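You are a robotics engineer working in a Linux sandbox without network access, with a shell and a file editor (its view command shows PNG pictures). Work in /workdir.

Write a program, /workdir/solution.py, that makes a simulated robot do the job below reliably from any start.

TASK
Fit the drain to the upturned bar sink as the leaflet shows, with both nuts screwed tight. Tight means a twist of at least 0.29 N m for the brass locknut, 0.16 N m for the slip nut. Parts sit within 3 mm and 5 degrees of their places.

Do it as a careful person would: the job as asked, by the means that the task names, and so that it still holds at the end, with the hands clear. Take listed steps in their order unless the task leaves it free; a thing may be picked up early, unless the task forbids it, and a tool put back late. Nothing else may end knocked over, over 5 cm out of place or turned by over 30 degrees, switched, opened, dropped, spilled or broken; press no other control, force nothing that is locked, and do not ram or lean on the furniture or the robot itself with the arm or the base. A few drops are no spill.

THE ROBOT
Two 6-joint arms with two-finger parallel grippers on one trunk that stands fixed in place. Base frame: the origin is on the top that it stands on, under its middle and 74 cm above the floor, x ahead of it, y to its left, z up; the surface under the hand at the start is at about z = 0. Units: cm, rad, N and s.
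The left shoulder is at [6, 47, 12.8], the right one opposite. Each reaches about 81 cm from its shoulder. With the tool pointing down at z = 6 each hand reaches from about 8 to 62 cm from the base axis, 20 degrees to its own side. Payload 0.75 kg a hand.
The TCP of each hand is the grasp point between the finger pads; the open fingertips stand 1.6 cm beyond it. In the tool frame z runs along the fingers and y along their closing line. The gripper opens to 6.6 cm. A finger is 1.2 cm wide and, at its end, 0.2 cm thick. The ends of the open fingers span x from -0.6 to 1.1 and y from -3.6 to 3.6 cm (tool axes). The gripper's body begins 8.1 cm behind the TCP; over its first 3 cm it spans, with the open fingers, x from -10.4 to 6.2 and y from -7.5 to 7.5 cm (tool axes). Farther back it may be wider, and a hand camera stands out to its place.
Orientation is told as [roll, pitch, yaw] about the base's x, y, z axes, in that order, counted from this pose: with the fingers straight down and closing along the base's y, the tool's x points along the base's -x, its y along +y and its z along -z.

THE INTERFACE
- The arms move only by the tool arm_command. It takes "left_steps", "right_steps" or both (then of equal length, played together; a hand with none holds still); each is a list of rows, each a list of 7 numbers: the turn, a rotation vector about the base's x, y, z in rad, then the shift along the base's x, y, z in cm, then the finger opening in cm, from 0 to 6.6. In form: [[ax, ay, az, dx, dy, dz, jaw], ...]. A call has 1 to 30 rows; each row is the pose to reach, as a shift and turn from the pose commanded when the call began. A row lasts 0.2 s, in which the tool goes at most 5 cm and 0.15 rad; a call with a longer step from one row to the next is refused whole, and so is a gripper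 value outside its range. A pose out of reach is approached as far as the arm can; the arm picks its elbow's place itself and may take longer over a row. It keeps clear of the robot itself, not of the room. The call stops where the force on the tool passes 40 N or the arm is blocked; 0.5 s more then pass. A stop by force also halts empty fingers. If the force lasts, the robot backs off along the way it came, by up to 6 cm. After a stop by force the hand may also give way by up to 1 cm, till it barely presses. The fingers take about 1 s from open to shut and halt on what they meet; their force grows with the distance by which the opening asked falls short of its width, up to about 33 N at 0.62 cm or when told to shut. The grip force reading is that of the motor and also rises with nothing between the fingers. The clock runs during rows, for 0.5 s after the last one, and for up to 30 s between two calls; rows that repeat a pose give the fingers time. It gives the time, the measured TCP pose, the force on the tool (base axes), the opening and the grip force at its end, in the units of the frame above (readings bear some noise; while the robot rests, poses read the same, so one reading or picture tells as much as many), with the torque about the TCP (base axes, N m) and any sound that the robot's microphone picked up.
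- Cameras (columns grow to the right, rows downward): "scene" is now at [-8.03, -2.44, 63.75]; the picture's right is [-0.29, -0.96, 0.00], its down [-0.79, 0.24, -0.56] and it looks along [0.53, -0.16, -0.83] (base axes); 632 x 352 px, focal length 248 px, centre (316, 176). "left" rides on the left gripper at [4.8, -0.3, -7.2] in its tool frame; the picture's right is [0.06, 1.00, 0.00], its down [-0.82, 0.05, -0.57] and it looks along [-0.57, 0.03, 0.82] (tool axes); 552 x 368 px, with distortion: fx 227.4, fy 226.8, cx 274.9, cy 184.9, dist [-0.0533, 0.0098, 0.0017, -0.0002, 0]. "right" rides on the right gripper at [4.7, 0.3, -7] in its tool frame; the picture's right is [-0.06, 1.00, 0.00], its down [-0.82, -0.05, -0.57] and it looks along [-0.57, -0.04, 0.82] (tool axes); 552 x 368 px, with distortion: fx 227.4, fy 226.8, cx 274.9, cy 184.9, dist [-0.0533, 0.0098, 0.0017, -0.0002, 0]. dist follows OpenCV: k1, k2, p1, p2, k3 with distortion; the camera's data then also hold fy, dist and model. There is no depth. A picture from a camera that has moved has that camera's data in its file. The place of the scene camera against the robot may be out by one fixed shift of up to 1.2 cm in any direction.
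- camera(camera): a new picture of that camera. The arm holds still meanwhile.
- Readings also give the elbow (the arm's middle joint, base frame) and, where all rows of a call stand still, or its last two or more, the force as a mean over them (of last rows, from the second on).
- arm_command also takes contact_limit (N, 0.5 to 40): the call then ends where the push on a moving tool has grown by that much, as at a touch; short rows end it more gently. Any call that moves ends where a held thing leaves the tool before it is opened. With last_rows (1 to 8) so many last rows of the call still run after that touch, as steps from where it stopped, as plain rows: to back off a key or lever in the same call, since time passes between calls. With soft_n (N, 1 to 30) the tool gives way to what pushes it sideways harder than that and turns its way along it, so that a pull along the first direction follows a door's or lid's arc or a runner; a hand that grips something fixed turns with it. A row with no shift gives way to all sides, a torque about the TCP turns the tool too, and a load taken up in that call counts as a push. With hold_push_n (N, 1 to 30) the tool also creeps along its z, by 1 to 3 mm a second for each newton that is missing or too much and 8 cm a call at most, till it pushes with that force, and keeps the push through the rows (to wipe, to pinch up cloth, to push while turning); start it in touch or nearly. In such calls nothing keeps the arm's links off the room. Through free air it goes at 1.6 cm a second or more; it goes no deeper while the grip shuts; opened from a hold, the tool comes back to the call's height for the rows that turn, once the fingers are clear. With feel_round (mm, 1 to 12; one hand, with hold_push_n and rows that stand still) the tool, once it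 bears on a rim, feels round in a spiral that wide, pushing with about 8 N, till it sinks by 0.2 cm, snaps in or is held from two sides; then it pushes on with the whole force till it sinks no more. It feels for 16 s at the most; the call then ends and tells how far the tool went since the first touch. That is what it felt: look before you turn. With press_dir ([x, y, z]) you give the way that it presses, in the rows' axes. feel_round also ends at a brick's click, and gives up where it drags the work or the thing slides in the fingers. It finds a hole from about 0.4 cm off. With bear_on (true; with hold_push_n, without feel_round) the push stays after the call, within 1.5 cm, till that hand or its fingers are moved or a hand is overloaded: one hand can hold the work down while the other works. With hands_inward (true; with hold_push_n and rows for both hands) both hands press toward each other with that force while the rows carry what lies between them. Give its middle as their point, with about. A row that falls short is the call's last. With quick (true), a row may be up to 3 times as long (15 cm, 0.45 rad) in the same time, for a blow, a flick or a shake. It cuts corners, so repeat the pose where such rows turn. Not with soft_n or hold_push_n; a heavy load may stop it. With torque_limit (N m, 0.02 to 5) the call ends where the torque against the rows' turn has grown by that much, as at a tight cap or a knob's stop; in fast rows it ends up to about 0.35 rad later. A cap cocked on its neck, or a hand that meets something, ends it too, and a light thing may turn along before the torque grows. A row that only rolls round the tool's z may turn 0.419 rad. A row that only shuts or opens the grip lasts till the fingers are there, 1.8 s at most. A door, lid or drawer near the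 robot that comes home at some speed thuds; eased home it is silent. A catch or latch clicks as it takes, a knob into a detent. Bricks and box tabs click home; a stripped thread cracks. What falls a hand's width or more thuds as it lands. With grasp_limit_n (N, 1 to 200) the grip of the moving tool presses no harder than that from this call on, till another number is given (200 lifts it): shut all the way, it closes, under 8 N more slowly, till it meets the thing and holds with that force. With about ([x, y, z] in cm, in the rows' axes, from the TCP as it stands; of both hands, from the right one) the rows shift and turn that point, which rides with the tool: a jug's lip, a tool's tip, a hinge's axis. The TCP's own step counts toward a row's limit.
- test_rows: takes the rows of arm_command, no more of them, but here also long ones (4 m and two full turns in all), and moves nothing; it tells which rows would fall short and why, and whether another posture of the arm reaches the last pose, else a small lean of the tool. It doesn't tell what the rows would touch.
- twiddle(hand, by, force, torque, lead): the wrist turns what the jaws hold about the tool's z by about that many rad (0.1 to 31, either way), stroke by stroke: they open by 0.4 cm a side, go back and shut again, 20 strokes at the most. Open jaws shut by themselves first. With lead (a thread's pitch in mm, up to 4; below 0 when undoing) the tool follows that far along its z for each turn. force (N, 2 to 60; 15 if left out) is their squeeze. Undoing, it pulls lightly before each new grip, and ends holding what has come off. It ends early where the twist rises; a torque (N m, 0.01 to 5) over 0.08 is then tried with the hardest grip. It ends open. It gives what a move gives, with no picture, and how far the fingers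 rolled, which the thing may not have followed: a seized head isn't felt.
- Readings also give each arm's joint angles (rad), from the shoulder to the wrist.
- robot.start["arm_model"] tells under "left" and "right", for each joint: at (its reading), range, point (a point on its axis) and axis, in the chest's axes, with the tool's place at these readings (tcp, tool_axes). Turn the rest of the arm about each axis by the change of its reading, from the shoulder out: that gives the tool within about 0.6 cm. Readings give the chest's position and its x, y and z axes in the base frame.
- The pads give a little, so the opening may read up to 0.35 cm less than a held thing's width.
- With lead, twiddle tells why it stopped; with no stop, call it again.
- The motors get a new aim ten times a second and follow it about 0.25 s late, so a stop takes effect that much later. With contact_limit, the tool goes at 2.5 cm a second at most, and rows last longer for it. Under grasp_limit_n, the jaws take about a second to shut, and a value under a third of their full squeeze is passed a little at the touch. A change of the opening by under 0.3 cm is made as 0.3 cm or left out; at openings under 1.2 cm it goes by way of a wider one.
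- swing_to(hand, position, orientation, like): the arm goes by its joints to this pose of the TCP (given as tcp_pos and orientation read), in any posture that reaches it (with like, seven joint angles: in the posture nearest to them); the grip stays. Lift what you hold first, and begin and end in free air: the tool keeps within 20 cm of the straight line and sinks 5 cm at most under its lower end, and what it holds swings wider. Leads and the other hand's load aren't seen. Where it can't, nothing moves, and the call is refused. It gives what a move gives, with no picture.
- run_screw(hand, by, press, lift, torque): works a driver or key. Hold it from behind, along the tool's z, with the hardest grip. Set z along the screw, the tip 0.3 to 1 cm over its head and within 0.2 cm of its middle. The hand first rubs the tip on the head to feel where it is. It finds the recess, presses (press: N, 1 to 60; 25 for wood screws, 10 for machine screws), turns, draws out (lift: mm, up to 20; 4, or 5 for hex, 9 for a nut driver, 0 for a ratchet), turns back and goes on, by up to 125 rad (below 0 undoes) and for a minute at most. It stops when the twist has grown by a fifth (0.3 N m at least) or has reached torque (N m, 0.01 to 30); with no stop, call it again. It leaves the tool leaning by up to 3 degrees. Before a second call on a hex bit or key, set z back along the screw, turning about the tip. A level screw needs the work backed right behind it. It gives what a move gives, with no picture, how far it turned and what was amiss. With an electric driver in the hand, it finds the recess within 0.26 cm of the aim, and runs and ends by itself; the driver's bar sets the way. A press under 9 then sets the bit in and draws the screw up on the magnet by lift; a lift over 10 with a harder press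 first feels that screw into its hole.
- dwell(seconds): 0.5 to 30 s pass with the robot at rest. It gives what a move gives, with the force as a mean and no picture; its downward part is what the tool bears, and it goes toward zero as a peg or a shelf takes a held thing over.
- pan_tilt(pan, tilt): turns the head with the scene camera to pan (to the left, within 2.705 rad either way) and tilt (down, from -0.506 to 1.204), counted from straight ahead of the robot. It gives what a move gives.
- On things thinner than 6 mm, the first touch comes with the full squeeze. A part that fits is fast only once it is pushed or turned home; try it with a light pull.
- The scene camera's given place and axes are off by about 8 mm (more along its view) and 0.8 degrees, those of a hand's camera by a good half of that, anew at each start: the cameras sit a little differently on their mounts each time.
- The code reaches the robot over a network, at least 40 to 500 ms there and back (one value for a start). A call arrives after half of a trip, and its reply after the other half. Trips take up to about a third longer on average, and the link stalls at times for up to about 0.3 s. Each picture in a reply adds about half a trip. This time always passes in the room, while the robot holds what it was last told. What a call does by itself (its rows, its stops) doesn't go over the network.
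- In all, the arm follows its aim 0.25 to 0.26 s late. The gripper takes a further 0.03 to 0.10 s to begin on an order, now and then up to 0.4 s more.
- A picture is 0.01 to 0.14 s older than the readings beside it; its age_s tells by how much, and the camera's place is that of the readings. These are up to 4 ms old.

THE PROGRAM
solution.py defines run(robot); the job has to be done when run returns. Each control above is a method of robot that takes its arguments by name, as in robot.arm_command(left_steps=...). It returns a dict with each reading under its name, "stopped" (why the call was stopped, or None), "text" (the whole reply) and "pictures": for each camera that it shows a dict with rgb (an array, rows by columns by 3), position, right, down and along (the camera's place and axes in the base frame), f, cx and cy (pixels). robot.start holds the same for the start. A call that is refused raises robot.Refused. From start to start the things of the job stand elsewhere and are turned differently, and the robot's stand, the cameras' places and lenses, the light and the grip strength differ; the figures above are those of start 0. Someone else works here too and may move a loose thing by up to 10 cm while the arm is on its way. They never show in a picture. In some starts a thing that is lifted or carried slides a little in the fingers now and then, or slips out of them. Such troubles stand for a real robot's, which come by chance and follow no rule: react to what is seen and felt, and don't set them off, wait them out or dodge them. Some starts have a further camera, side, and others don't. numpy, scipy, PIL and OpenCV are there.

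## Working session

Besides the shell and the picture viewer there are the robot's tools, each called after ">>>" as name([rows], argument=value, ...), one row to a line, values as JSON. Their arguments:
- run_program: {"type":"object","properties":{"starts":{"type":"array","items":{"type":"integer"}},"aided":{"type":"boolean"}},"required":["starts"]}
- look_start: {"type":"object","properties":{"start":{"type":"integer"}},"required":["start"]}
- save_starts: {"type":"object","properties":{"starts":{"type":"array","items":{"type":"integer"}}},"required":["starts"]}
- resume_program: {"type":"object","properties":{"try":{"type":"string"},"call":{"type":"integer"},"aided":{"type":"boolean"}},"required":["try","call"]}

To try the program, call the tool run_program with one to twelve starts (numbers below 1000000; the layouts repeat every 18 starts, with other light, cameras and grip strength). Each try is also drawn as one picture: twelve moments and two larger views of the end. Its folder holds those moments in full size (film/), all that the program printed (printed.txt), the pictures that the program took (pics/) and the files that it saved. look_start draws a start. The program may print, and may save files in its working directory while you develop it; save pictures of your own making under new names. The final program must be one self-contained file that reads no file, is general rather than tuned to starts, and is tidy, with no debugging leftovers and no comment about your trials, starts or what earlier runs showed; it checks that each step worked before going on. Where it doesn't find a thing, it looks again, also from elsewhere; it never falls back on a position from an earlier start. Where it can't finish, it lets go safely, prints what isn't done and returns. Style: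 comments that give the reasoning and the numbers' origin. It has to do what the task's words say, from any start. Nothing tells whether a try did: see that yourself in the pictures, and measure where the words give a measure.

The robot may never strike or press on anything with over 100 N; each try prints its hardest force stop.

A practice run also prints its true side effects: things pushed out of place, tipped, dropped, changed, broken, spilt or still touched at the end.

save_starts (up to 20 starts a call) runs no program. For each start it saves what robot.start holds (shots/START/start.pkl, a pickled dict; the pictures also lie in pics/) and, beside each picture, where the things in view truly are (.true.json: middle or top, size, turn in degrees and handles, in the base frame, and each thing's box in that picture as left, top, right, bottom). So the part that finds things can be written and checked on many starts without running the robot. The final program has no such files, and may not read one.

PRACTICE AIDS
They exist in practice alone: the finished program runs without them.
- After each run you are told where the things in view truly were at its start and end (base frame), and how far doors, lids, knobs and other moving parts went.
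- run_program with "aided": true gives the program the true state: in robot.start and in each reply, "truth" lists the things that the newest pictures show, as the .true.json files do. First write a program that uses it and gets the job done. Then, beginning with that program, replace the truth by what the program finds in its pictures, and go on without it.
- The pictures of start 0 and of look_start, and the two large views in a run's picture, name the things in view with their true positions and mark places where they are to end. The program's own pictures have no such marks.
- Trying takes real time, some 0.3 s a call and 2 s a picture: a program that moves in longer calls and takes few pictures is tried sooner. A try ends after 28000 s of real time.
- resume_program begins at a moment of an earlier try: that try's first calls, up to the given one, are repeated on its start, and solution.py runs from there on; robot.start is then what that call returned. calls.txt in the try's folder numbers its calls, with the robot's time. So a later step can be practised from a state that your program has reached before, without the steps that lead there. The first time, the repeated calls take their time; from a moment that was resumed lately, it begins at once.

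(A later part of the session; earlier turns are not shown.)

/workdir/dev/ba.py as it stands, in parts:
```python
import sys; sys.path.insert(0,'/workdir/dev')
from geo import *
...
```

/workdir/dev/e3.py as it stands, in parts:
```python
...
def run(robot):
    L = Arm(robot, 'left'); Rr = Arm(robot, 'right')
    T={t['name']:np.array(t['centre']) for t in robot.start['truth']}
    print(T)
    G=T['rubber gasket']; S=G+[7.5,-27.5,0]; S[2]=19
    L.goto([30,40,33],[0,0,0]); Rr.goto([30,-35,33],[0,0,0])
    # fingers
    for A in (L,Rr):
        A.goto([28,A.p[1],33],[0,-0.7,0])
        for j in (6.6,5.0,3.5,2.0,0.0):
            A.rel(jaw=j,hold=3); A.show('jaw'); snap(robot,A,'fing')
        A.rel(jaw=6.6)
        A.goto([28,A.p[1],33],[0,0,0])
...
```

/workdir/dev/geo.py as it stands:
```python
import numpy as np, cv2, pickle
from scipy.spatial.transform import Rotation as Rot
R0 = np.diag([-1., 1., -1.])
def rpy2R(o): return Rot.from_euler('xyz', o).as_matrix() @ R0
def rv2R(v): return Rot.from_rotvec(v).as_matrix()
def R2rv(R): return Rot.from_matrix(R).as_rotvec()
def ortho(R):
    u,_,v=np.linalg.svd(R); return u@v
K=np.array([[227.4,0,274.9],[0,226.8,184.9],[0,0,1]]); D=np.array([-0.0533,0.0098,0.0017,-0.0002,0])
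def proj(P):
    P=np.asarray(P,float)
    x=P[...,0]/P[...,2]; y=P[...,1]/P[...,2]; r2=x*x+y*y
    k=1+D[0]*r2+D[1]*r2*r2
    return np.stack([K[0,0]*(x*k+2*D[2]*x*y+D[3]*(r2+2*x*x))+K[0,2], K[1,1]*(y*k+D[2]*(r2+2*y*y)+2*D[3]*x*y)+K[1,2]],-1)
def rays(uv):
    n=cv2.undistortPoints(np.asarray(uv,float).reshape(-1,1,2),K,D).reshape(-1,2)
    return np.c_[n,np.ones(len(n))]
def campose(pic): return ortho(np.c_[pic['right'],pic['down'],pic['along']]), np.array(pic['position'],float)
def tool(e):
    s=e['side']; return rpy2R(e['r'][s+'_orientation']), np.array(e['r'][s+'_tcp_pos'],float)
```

View /workdir/tmp/m.png

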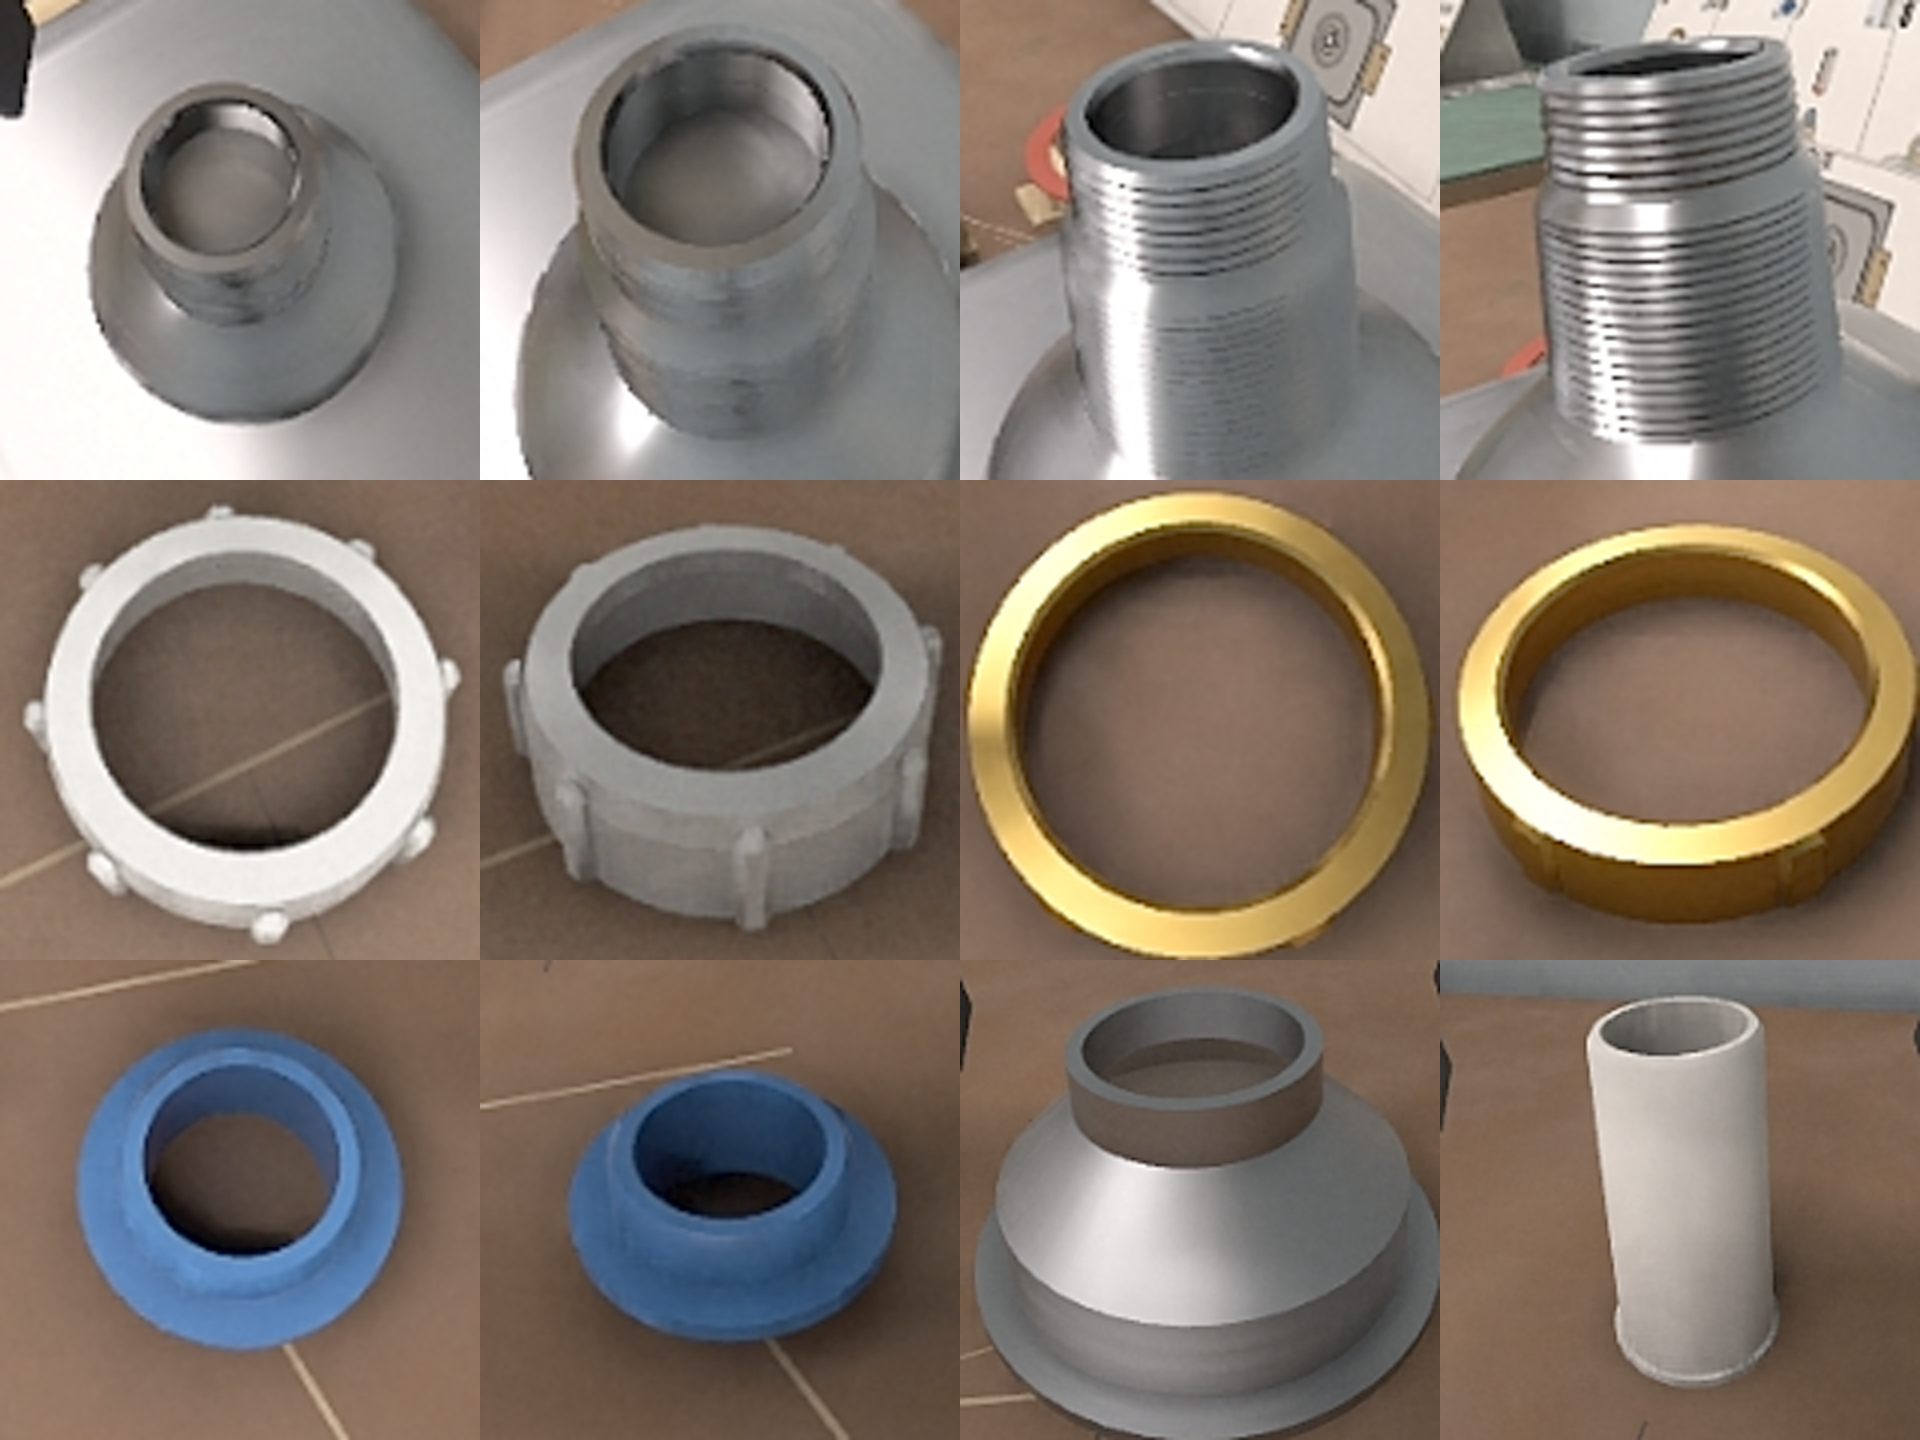

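```bash
cd /workdir; cat > dev/lathe.py <<'EOF'
from geo import *
CELL=0.02
class Shape:
    def __init__(s, outline, rims, walls):
        s.o=np.array(outline,float); s.rims=list(rims); s.walls=list(walls)
        s.z0=s.o[:,1].min()-0.1
        px=np.round((s.o-[0,s.z0])/CELL).astype(np.int32)
        g=np.zeros((px[:,1].max()+6,px[:,0].max()+6),np.uint8); cv2.fillPoly(g,[px],1)
        s.solid=cv2.erode(g,np.ones((3,3),np.uint8))>0
        s.size=np.hypot(2*s.o[:,0].max(),np.ptp(s.o[:,1]))
    def hides(s,P,eye):
        d=eye-P; d/=np.linalg.norm(d,axis=1)[:,None]
        t=np.r_[np.arange(0.05,1,0.05),np.arange(1,s.size,0.12)]
        Q=P[:,None]+t[:,None]*d[:,None]
        i=np.clip((Q[...,2]-s.z0)/CELL+.5,0,s.solid.shape[0]-1).astype(int); j=np.minimum(np.hypot(Q[...,0],Q[...,1])/CELL+.5,s.solid.shape[1]-1).astype(int)
        return s.solid[i,j].any(1)
    def edges(s,eye,px=3.0):
        # returns P,T,(ia,ib,f,phi)
        step=px*np.linalg.norm(eye-[0,0,s.o[:,1].mean()])/227
        A=[];B=[];Fr=[];Ph=[];T=[]
        for k in s.rims:
            n=int(np.clip(2*np.pi*s.o[k,0]/step,16,120)); a=np.arange(n)*2*np.pi/n
            A+=[k]*n;B+=[k]*n;Fr+=[0]*n;Ph+=list(a);T.append(np.c_[-np.sin(a),np.cos(a),0*a])
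        rho=np.hypot(eye[0],eye[1]); pc=np.arctan2(eye[1],eye[0])
        for k in s.walls:
            k2=(k+1)%len(s.o); (r1,z1),(r2,z2)=s.o[k],s.o[k2]
            c=(r1+(r2-r1)*(eye[2]-z1)/(z2-z1))/max(rho,1e-6)
            if abs(c)>=1: continue
            n=int(np.clip(np.hypot(r2-r1,z2-z1)*rho/np.linalg.norm(eye)/step,1,30)); f=(np.arange(n)+.5)/n
            for a in (pc+np.arccos(c),pc-np.arccos(c)):
                A+=[k]*n;B+=[k2]*n;Fr+=list(f);Ph+=[a]*n
                T.append(np.tile(np.array([(r2-r1)*np.cos(a),(r2-r1)*np.sin(a),z2-z1])/np.hypot(r2-r1,z2-z1),(n,1)))
        info=np.c_[A,B,Fr,Ph]; T=np.vstack(T); P=s.points(s.o,info)
        v=~s.hides(P,eye)
        return P[v],T[v],info[v]
    @staticmethod
    def points(o,info):
        a=info[:,0].astype(int);b=info[:,1].astype(int);f=info[:,2:3]; rz=o[a]*(1-f)+o[b]*f
        return np.c_[rz[:,0]*np.cos(info[:,3]),rz[:,0]*np.sin(info[:,3]),rz[:,1]]
def prep(rgb):
    return cv2.GaussianBlur(rgb.astype(np.float32),(0,0),0.6)
def search(img,uv,n,reach,mask=None,floor=2.0):
    s=np.arange(-reach-1.5,reach+1.51,0.5); t=np.c_[-n[:,1],n[:,0]]
    prof=0
    for o in (-1.2,0,1.2):
        Q=(uv+o*t)[:,None]+s[:,None]*n[:,None]
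        prof=prof+cv2.remap(img,Q[...,0].astype(np.float32),Q[...,1].astype(np.float32),cv2.INTER_CUBIC,borderMode=cv2.BORDER_REPLICATE)/3
    g=np.linalg.norm(prof[:,2:]-prof[:,:-2],axis=2)/np.sqrt(3); s=s[1:-1]
    pk=(g[:,1:-1]>=g[:,:-2])&(g[:,1:-1]>g[:,2:])&(g[:,1:-1]>floor)
    sc=pk*np.sqrt(g[:,1:-1])*np.exp(-.5*(s[1:-1]/(0.7*reach))**2)
    k=sc.argmax(1)+1; i=np.arange(len(uv)); a,b,c=g[i,k-1],g[i,k],g[i,k+1]
    off=s[k]+0.25*(a-c)/np.minimum(a-2*b+c,-1e-6)
    ok=sc.max(1)>0
    return off,b,ok
def normals(Pc,Tc):
    uv=proj(Pc); t=proj(Pc+0.02*Tc)-uv; t/=np.linalg.norm(t,axis=1)[:,None]+1e-12
    return uv,np.c_[t[:,1],-t[:,0]]
def inside(uv,mask):
    ok=(uv[:,0]>3)&(uv[:,0]<548)&(uv[:,1]>3)&(uv[:,1]<364)
    ij=np.round(uv[ok]).astype(int); ok[ok]=mask[ij[:,1],ij[:,0]]>0
    return ok
def dark_mask(rgb):
    # free of fingers (rough)
    g=cv2.GaussianBlur(rgb,(0,0),1).max(2)
    return g
def observe(shape,img,mask,R,t,reach):
    P,T,info=shape.edges(-R.T@t)
    Pc=P@R.T+t; f=Pc[:,2]>2; P,T,info,Pc=P[f],T[f],info[f],Pc[f]
    f=np.hypot(Pc[:,0],Pc[:,1])<1.7*Pc[:,2]; P,T,info,Pc=P[f],T[f],info[f],Pc[f]
    uv,n=normals(Pc,T@R.T); v=inside(uv,mask); P,info,uv,n=P[v],info[v],uv[v],n[v]
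    if len(P)<3: return None
    off,g,ok=search(img,uv,n,reach)
    return dict(P=P[ok],info=info[ok],uv=(uv+off[:,None]*n)[ok],n=n[ok],g=g[ok],total=len(P))
def overlay(rgb,items,box=None,s=4):
    im=cv2.resize(np.clip(255*(rgb[:,:,::-1]/255.)**0.75,0,255).astype(np.uint8),None,fx=s,fy=s,interpolation=cv2.INTER_CUBIC); al=[]
    for shape,R,t in items:
        P,T,info=shape.edges(-R.T@t,px=4); uv=proj(P@R.T+t); al.append(uv)
        for u in uv: cv2.circle(im,tuple(np.round((u+.5)*s-.5).astype(int)),1,(0,255,0),-1)
    if box:
        al=np.vstack(al); c=(al.min(0)+al.max(0))/2; h=max(np.ptp(al,axis=0).max()/2+6,20)
        im=cv2.getRectSubPix(im,(int(2*h*s),int(2*h*s)),tuple(map(float,(c+.5)*s))); im=cv2.resize(im,(box,box),interpolation=cv2.INTER_AREA)[::-1,::-1]
    return np.ascontiguousarray(im)
def fit_single(shape,img,mask,R,t,reaches=(8,6,4,3,2,2,1.5),srot=0.1):
    R0_=R.copy()
    for reach in reaches:
        o=observe(shape,img,mask,R,t,reach)
        if o is None or len(o['P'])<8: return None
        for _ in range(3):
            f=lambda R,t: ((proj(o['P']@R.T+t)-o['uv'])*o['n']).sum(1)
            r=f(R,t); J=np.stack([(f(R@rv2R(1e-4*v),t)-r)/1e-4 for v in np.eye(3)[:2]]+[(f(R,t+1e-3*v)-r)/1e-3 for v in np.eye(3)],1)
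            w=1/(1+(r/(reach/3))**2)*np.minimum(o['g']/12,1)/reach**2
            H=J.T@(J*w[:,None])+np.diag([1/srot**2]*2+[0.1]*3); b=J.T@(w*r); b[:2]+=R2rv(R0_.T@R)[:2]/srot**2
            dx=-np.linalg.solve(H,b); R=R@rv2R([dx[0],dx[1],0]); t=t+dx[2:]
    return R,t,(np.abs(r)<0.7).sum()/o['total'],o['total']
def grid(ims,cols):
    ims=list(ims)
    while len(ims)%cols: ims.append(np.zeros_like(ims[0]))
    return np.vstack([np.hstack(ims[i:i+cols]) for i in range(0,len(ims),cols)])
SH={
 'rubber gasket':([(4.45,0),(5.6,0),(5.6,.4),(4.45,.4)],[0,1,2,3],[]),
 'friction ring':([(4.45,0),(5.6,0),(5.6,.2),(4.45,.2)],[0,1,2,3],[]),
 'pressure cup':([(4.5,0),(5.5,0),(5.5,.2),(4.8,.2),(4.8,1.9),(2.85,3.95),(2.85,5.2),(2.5,5.2),(2.5,3.9),(4.5,1.8)],[1,2,3,4,5,6,7,8],[3,4,5]),
 'sealing washer':([(1.25,0),(1.55,0),(1.6,.65),(2.05,.65),(2.05,.95),(1.55,.95),(1.5,1.65),(1.25,1.65)],[0,3,4,6,7],[]),
 'flanged tailpiece':([(1.65,0),(2.05,0),(2.05,.2),(1.9,.2),(1.9,7.75),(1.75,8),(1.6,8)],[0,1,4,6],[3]),
 'brass locknut':([(2.4,0),(2.95,0),(2.95,1.1),(2.45,1.1)],[0,1,2,3],[1]),
 'slip nut':([(2.15,0),(2.55,0),(2.55,1.6),(1.97,1.6),(1.97,1.3),(2.15,1.3)],[0,1,2,3],[]),
 'strainer':([(0,-7),(4.25,-7),(4.25,-5.6),(2.4,-3.9),(2.4,-1.6),(2.1,-1.3),(2.1,0),(1.68,0),(1.68,-1.6),(0,-1.6)],[1,2,3,6,7,8],[1,3,5]),
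}
BASEZ={'rubber gasket':1.6,'friction ring':1.6}
EOF
cat > dev/t1.py <<'EOF'
import sys; sys.path.insert(0,'/workdir/dev')
from lathe import *
L=pickle.load(open('/workdir/runs/004_start5/log.pkl','rb'))
TR={'slip':('slip nut',[26.6,38.7,0]),'gask':('rubber gasket',[22,22.5,1.6]),'fric':('friction ring',[37,22.5,1.6]),'tail':('flanged tailpiece',[47,-30.5,0]),'cup':('pressure cup',[47,-42.2,0]),'wash':('sealing washer',[29.1,-43.8,0]),'lock':('brass locknut',[3.8,-16.9,0]),'str':('strainer',[29.5,-5,20])}
def coarse(sh,img,mask,R,t,span=40):
    g=np.stack([cv2.Sobel(img,cv2.CV_32F,1,0),cv2.Sobel(img,cv2.CV_32F,0,1)],-1)/8
    best=(-1,)
    for sc in (0.9,0.95,1,1.05,1.1):
        tt=t*sc
        P,T,info=sh.edges(-R.T@tt); uv,n=normals(P@R.T+tt,T@R.T)
        acc=0
        for u,nn in zip(uv[::2],n[::2]):
            x,y=np.round(u).astype(int); ys=np.clip(np.arange(y-span,y+span+1),0,367); xs=np.clip(np.arange(x-span,x+span+1),0,551)
            p=g[np.ix_(ys,xs)]; a=np.linalg.norm(p@nn,axis=2); b=np.linalg.norm(p@[nn[1],-nn[0]],axis=2)
            acc=acc+np.clip((a-b)/(a+b+4),0,1)
        acc=cv2.GaussianBlur(acc,(0,0),1)/len(uv); k=np.unravel_index(acc.argmax(),acc.shape)
        if acc[k]>best[0]:
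            c=tt+R@[0,0,P[:,2].mean()]; r=rays(proj(c)+[k[1]-span,k[0]-span])[0]
            best=(acc[k],tt+r*c[2]-c)
    return best[1]
if __name__=='__main__':
    ims=[];out=[]
    for e in L:
        if e['tag'] not in TR: continue
        name,p=TR[e['tag']]; sh=Shape(*SH[name]); Rc,C=campose(e['pic']); img=prep(e['pic']['rgb']); mask=np.ones((368,552))
        R=Rc.T; t=Rc.T@(np.array(p)-C); t=coarse(sh,img,mask,R,t)
        R,t,q,n=fit_single(sh,img,mask,R,t,reaches=(5,4,3,2,2,1.5))
        print(name,np.round(Rc@t+C-p,2),np.round(np.degrees(Rc@R[:,2]),1)[:2],round(q,2),n)
        ims.append(overlay(e['pic']['rgb'],[(sh,R,t)],box=380)); out.append((name,e['pic']['rgb'],R,t))
    cv2.imwrite('/workdir/tmp/m.png',grid(ims,5)); pickle.dump(out,open('/workdir/tmp/v5.pkl','wb'))
EOF
time python3 dev/t1.py
```

```text
slip nut [ 0.16 -0.71  0.15] [-2.1  2. ] 0.8 235
slip nut [-0.38 -0.44  0.08] [0.6 2.8] 0.69 247
rubber gasket [-0.59 -0.76  0.33] [2.3 2.1] 0.9 311
rubber gasket [-0.44 -0.49  0.65] [2.2 2.3] 0.89 356
friction ring [ 0.02 -0.28  0.74] [1.1 2.7] 0.83 357
strainer [-2.44 -0.11 -0.73] [0.4 3. ] 0.72 220
strainer [-2.22 -0.59 -0.21] [-1.3  1.9] 0.56 236
strainer [-1.8   0.09 -0.45] [-0.7  3.2] 0.52 227
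strainer [-1.03  0.6  -1.89] [ 0.3 -0.4] 0.57 195
flanged tailpiece [-0.32 -0.16  0.15] [ 0.3 -0.7] 0.86 152
flanged tailpiece [-0.02 -0.7   0.19] [-2.3  1.1] 0.79 150
pressure cup [-0.25 -0.59 -0.01] [-0.3  1.8] 0.66 485
pressure cup [-0.36 -0.03  0.15] [ 0.2 -0.9] 0.88 425
sealing washer [-0.21 -0.19  0.12] [-0.3  3. ] 0.65 245
sealing washer [-0.3  -0.41  0.07] [1.8 1.5] 0.65 217
brass locknut [-0.19 -0.27  0.18] [-1.  -0.9] 0.8 289
brass locknut [ 0.1  -0.3   0.05] [-1.9 -0.5] 0.83 298
real	0m16.820s
user	0m16.821s
sys	0m0.191s
```

View /workdir/tmp/m.png

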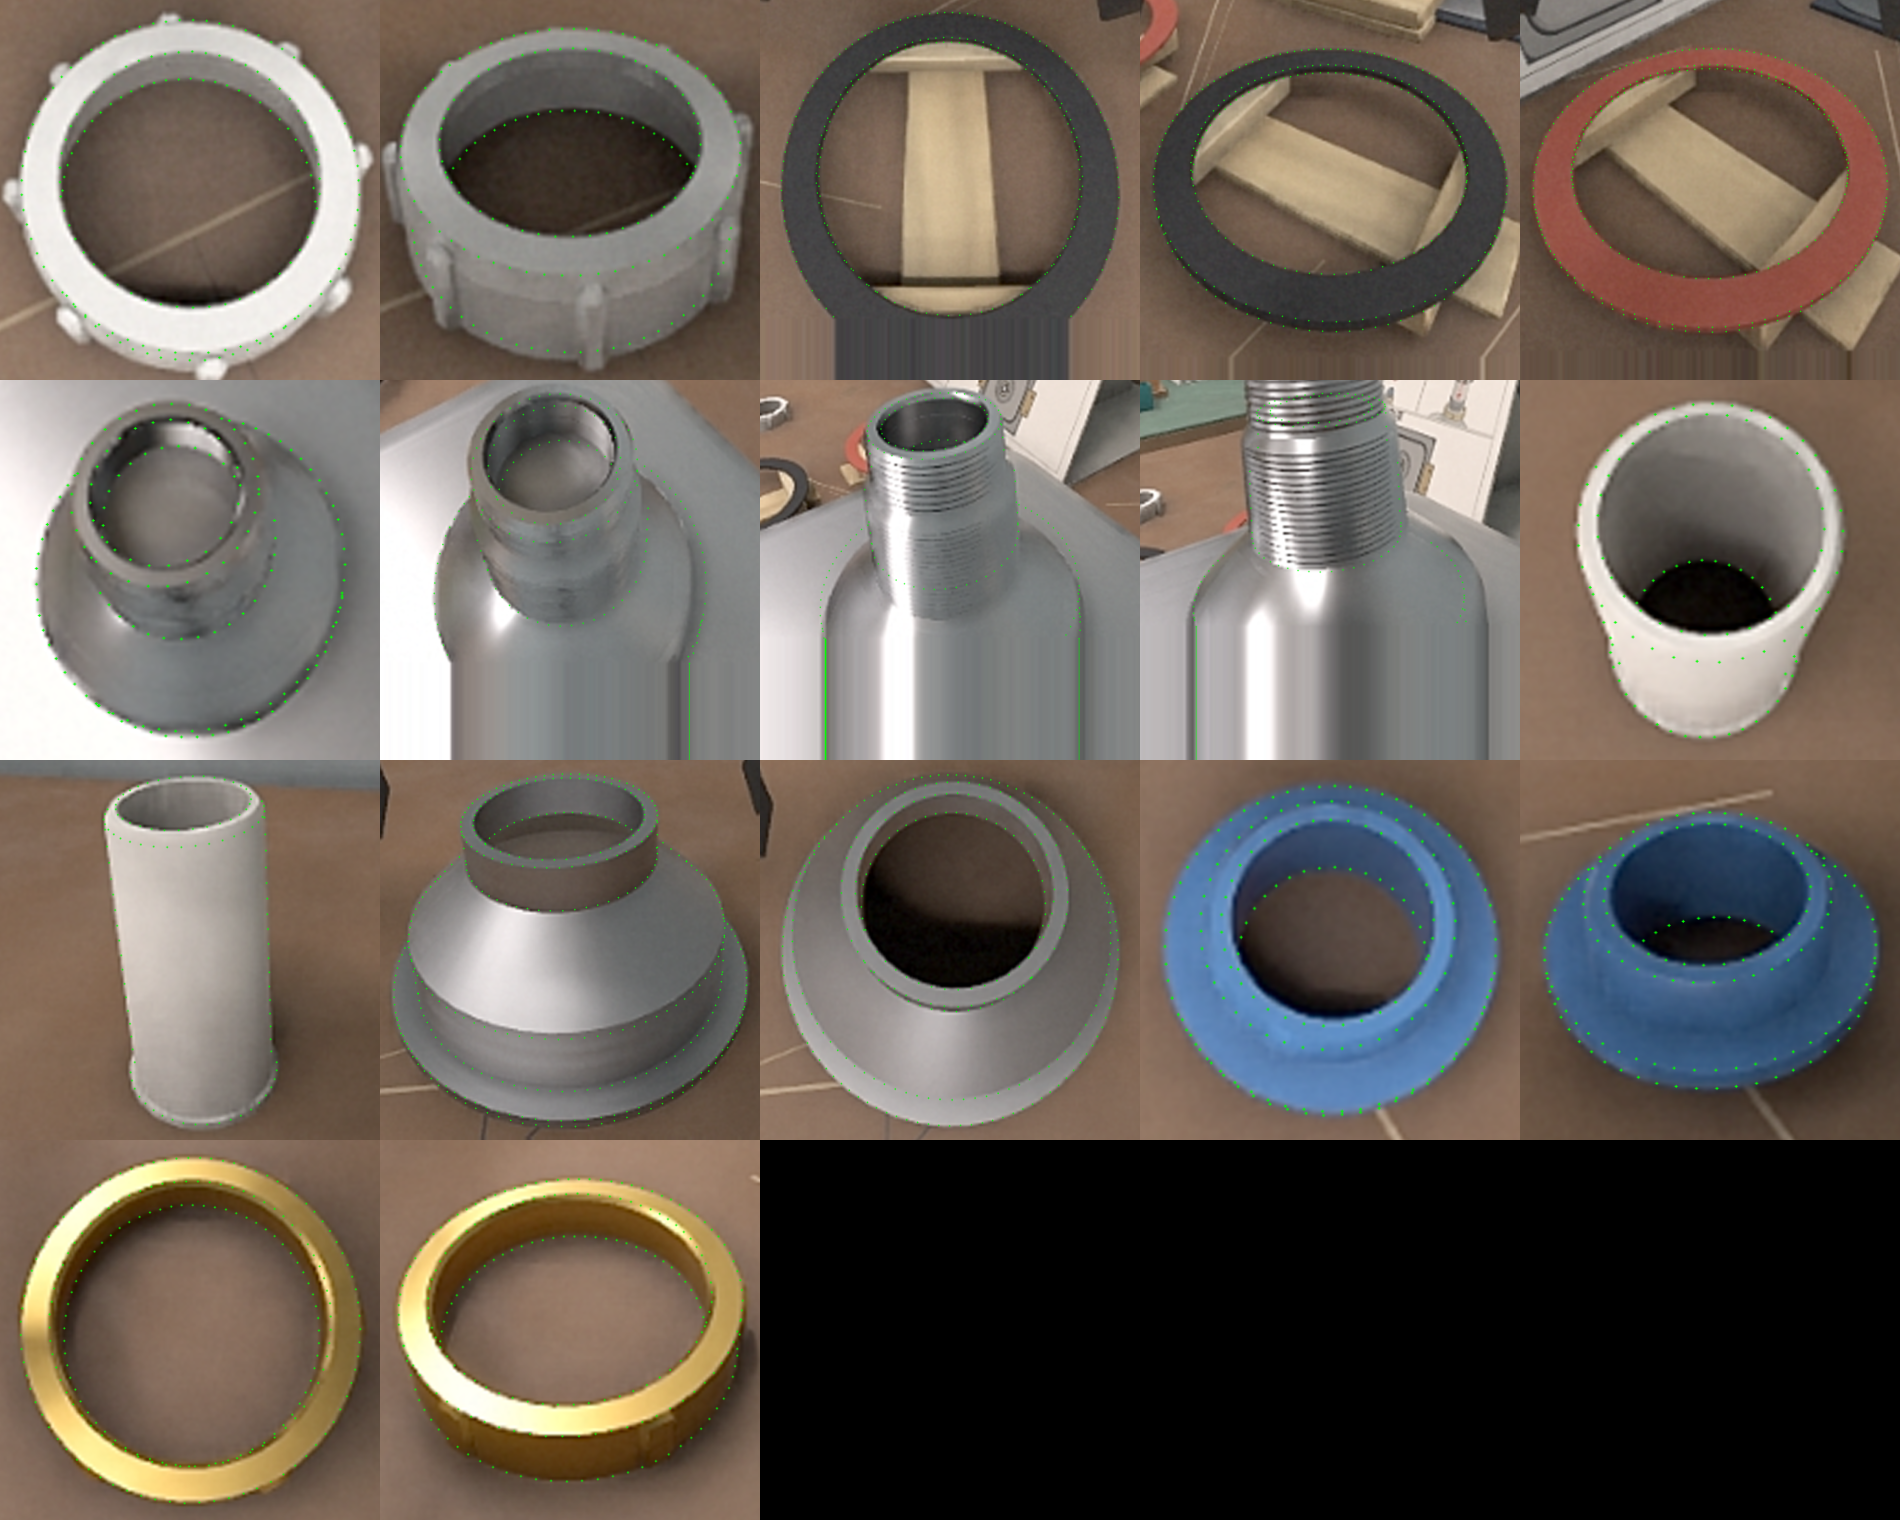

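```bash
cd /workdir; python3 - <<'EOF'
import cv2,numpy as np
ims=[]
for f in ('06_fing','08_fing'):
    im=cv2.imread(f'runs/005_start14/{f}.png')[100:]
    c=cv2.resize(im,None,fx=3,fy=3,interpolation=cv2.INTER_CUBIC)
    c=np.clip(255*(c/160.)**0.55,0,255).astype(np.uint8)
    for x in range(0,552,50): cv2.line(c,(x*3+1,0),(x*3+1,10),(0,255,255)); cv2.putText(c,str(x),(x*3+3,22),0,0.45,(0,255,255))
    for y in range(100,368,25): cv2.line(c,(0,(y-100)*3+1),(10,(y-100)*3+1),(0,255,255)); cv2.putText(c,str(y),(12,(y-100)*3+5),0,0.45,(0,255,255))
    ims.append(c)
cv2.imwrite('tmp/m.png',np.vstack(ims))
EOF
```

```text
(no output)
```

View /workdir/tmp/m.png

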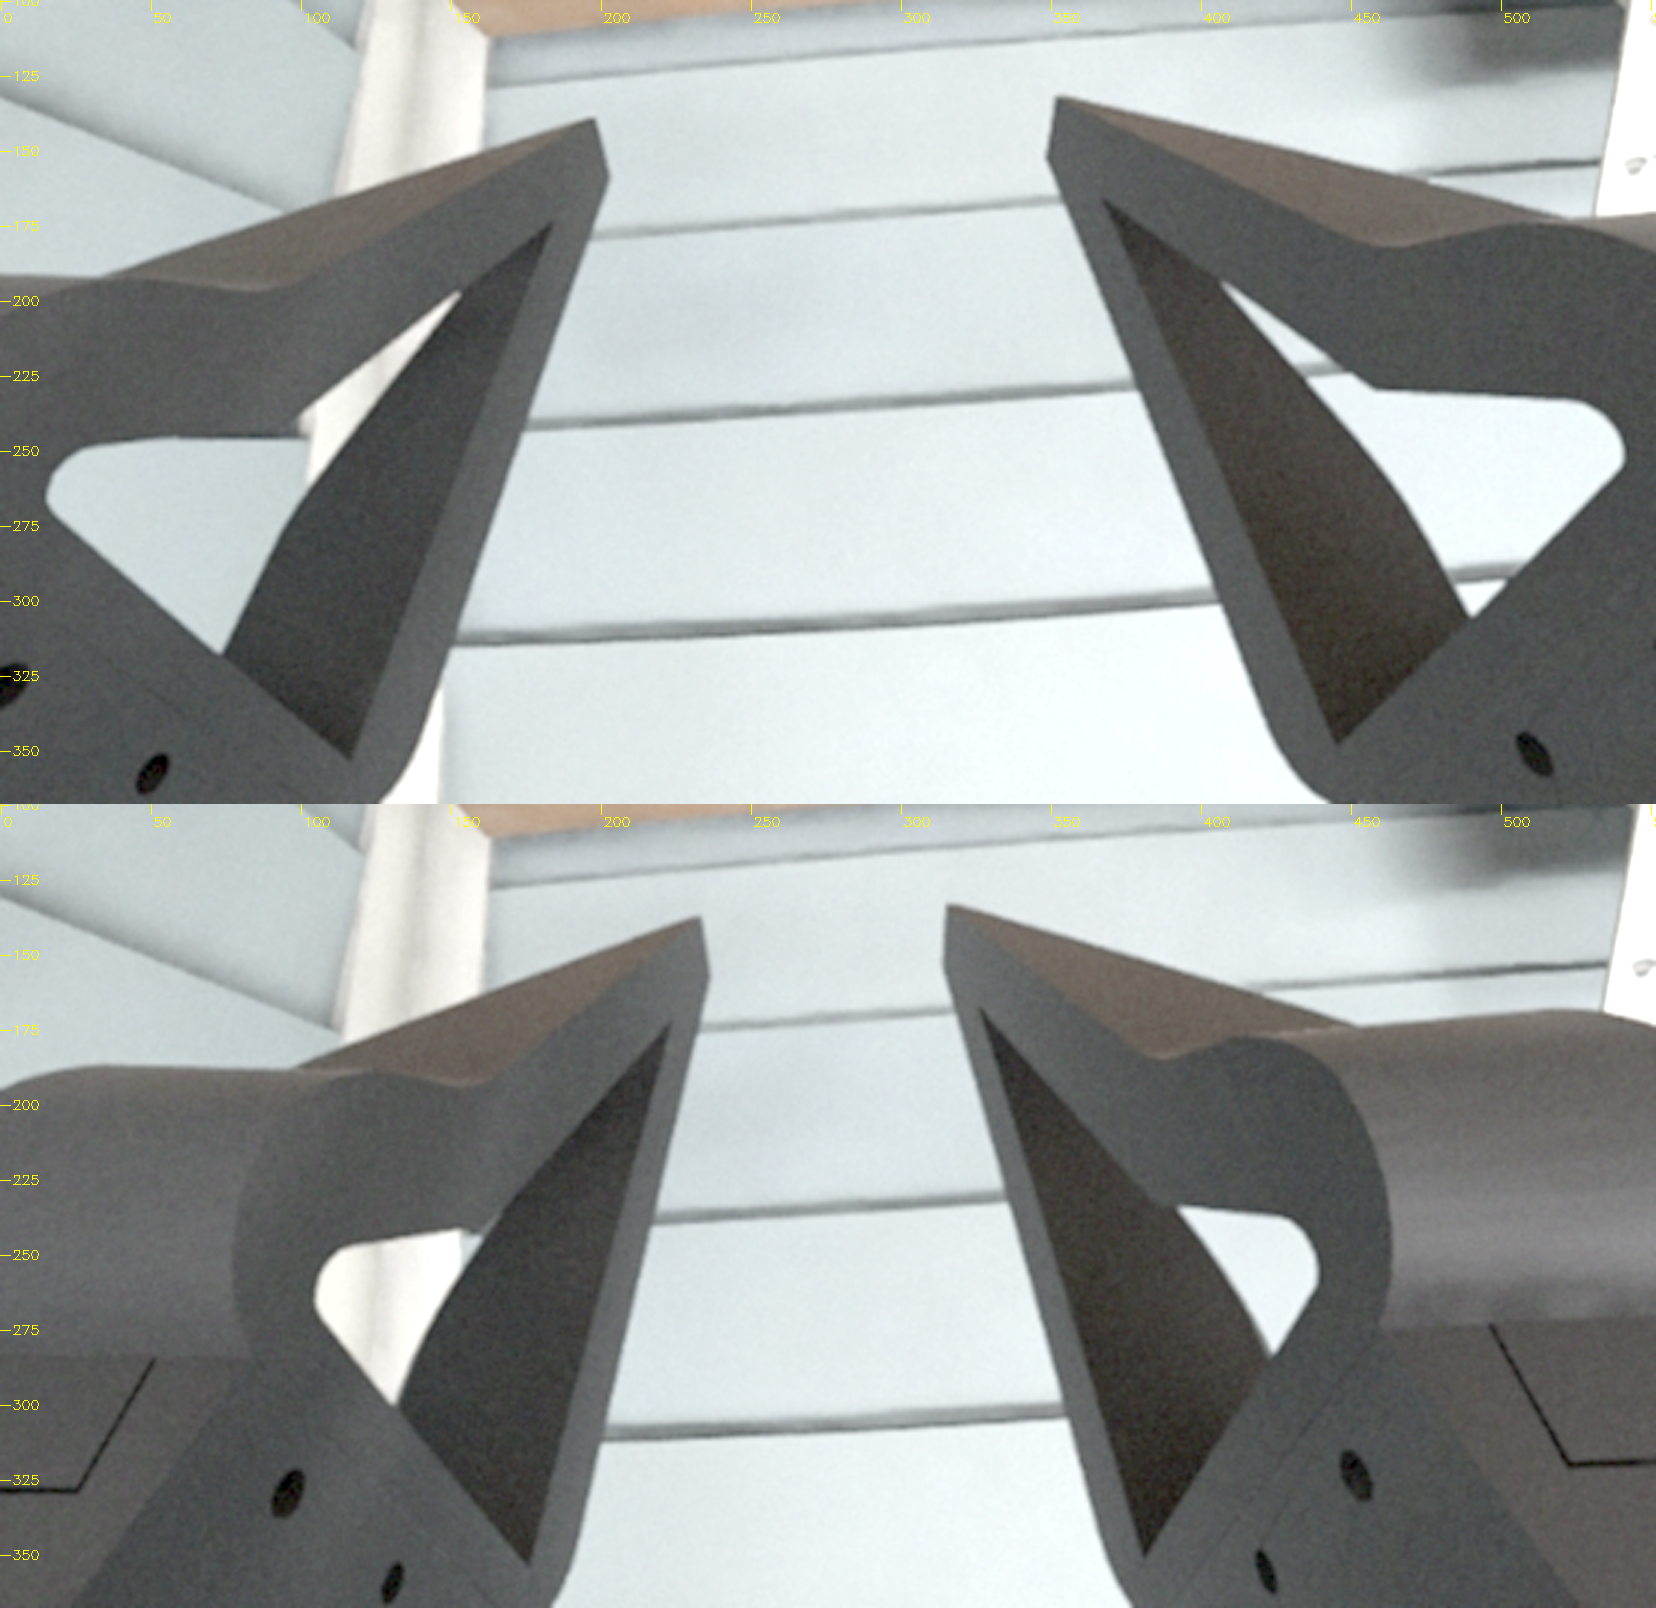

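```bash
cd /workdir; cat > dev/t2.py <<'EOF'
import sys; sys.path.insert(0,'/workdir/dev')
from lathe import *
from scipy.optimize import least_squares
np.set_printoptions(precision=3,suppress=True,linewidth=200)
def mount(pic,r,side):
    Rc,C=campose(pic); Rt=rpy2R(r[side+'_orientation']); return Rt.T@Rc, Rt.T@(C-np.array(r[side+'_tcp_pos']))
V=[]
for s in range(18):
    d=pickle.load(open(f'/workdir/shots/{s}/start.pkl','rb'))
    for side in ('left','right'):
        R,t=mount(d['pictures'][side],d,side); print(s,side,t,np.degrees(R2rv(R)))
d=pickle.load(open('/workdir/runs/005_start14/log.pkl','rb'))['log']
R,t=mount(d[5]['pic'],d[5]['r'],'right')
def tri(obs):
    f=lambda p: np.concatenate([proj((np.array([p[0],sg*(p[1]+o/2),p[2]])-t)@R)-uv for sg,o,uv in obs])
    r=least_squares(f,[0,0,0]); print(r.x,r.fun)
tri([(1,6.6,(352.3,131.5)),(-1,6.6,(198,139)),(1,3.5,(315.7,133.3)),(-1,3.5,(233,137))])
tri([(1,6.6,(348.7,152.3)),(-1,6.6,(202.7,158.7)),(1,3.5,(314.3,153.5)),(-1,3.5,(236.3,157))])
tri([(1,6.6,(422,340)),(-1,6.6,(140,347)),(1,3.5,(365,343)),(-1,3.5,(192,346))])
tri([(1,6.6,(459,229)),(-1,6.6,(97,243))])
tri([(1,6.6,(525,233)),(-1,6.6,(30,248)),(1,3.5,(427,236.5)),(-1,3.5,(116,246))])
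tri([(1,6.6,(538,260)),(-1,6.6,(18,272)),(1,3.5,(437,262)),(-1,3.5,(107,272))])
tri([(1,6.6,(445,347)),(-1,6.6,(116,353)),(1,3.5,(381,351)),(-1,3.5,(176,353))])
tri([(1,6.6,(367,166)),(-1,6.6,(184,174)),(1,3.5,(327,167.5)),(-1,3.5,(223,172))])
tri([(1,6.6,(462,182)),(-1,6.6,(90,196)),(1,3.5,(386,184)),(-1,3.5,(157,193))])
tri([(1,6.6,(510,174.5)),(-1,6.6,(40,191.5)),(1,3.5,(414,177)),(-1,3.5,(127,189))])
EOF
python3 dev/t2.py
```

```text
0 left [ 4.725 -0.219 -7.196] [-28.004 -26.39   83.64 ]
0 right [ 4.713  0.326 -6.999] [-26.764 -28.477  90.224]
1 left [ 4.831 -0.269 -7.228] [-28.079 -26.622  83.649]
1 right [ 4.827  0.266 -7.14 ] [-26.913 -28.664  90.208]
2 left [ 4.71  -0.368 -7.211] [-28.06  -26.469  83.573]
2 right [ 4.702  0.291 -7.142] [-26.809 -28.601  90.264]
3 left [ 4.811 -0.328 -7.217] [-28.15  -26.442  83.596]
3 right [ 4.768  0.204 -7.105] [-26.928 -28.604  90.068]
4 left [ 4.696 -0.353 -7.219] [-28.1   -26.391  83.645]
4 right [ 4.689  0.28  -7.127] [-26.953 -28.54   90.256]
5 left [ 4.776 -0.336 -7.235] [-28.096 -26.574  83.673]
5 right [ 4.72   0.229 -7.128] [-26.951 -28.589  90.268]
6 left [ 4.708 -0.32  -7.235] [-28.143 -26.462  83.6  ]
6 right [ 4.65   0.304 -7.131] [-26.83  -28.48   90.227]
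7 left [ 4.772 -0.234 -7.255] [-28.082 -26.388  83.618]
7 right [ 4.815  0.317 -7.085] [-26.926 -28.502  90.18 ]
8 left [ 4.705 -0.273 -7.199] [-27.984 -26.452  83.623]
8 right [ 4.723  0.339 -7.136] [-26.881 -28.536  90.154]
9 left [ 4.665 -0.259 -7.18 ] [-27.965 -26.413  83.63 ]
9 right [ 4.706  0.352 -7.136] [-26.79  -28.544  90.295]
10 left [ 4.797 -0.264 -7.184] [-28.042 -26.501  83.619]
10 right [ 4.802  0.276 -7.12 ] [-26.779 -28.498  90.266]
11 left [ 4.72  -0.333 -7.256] [-27.999 -26.405  83.544]
11 right [ 4.682  0.323 -7.143] [-26.795 -28.499  90.052]
12 left [ 4.671 -0.271 -7.199] [-28.047 -26.363  83.664]
12 right [ 4.683  0.324 -7.116] [-26.845 -28.47   90.175]
13 left [ 4.785 -0.33  -7.228] [-28.152 -26.485  83.594]
13 right [ 4.699  0.186 -7.137] [-26.969 -28.473  90.231]
14 left [ 4.708 -0.348 -7.215] [-27.978 -26.418  83.681]
14 right [ 4.7    0.248 -7.122] [-26.822 -28.474  90.206]
15 left [ 4.706 -0.308 -7.209] [-28.024 -26.497  83.578]
15 right [ 4.718  0.299 -7.135] [-26.811 -28.53   90.117]
16 left [ 4.79  -0.233 -7.208] [-28.064 -26.565  83.666]
16 right [ 4.84   0.289 -7.109] [-26.869 -28.637  90.248]
17 left [ 4.795 -0.325 -7.205] [-28.129 -26.341  83.531]
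17 right [ 4.793  0.217 -7.131] [-26.922 -28.423  90.181]
[ 0.975 -0.011  1.96 ] [ 0.974 -0.475  0.571  0.514  0.697 -0.504  1.247  0.309]
[ 0.05  -0.039  1.888] [ 1.656 -0.738  1.051  0.489  0.832 -0.254  1.6    0.267]
[-2.126  0.519 -4.716] [ 4.759 -0.556  2.742 -0.438  3.229 -0.487  5.743  0.733]
[ 1.635  0.041 -4.306] [-0.015 -0.275  0.008  0.291]
[ 2.074  0.621 -4.803] [ 3.478 -2.823  2.329  1.809  2.19  -0.983  4.271  1.618]
[ 1.862  0.675 -5.117] [ 4.761 -4.075  3.384  2.533  2.572 -0.235  5.174  1.269]
[-1.402  0.609 -5.124] [ 5.467 -1.17   3.491  0.716  2.749 -1.504  5.428  1.242]
[0.285 0.199 0.262] [ 2.256 -0.753  1.451  0.44   1.034 -0.326  2.053  0.328]
[ 2.06   0.562 -3.403] [ 1.613 -2.162  0.84   1.491  1.858 -0.68   3.137  1.111]
[ 2.768  0.484 -4.222] [ 2.19  -2.803  1.838  2.878  0.658 -0.98   1.704  0.841]
```

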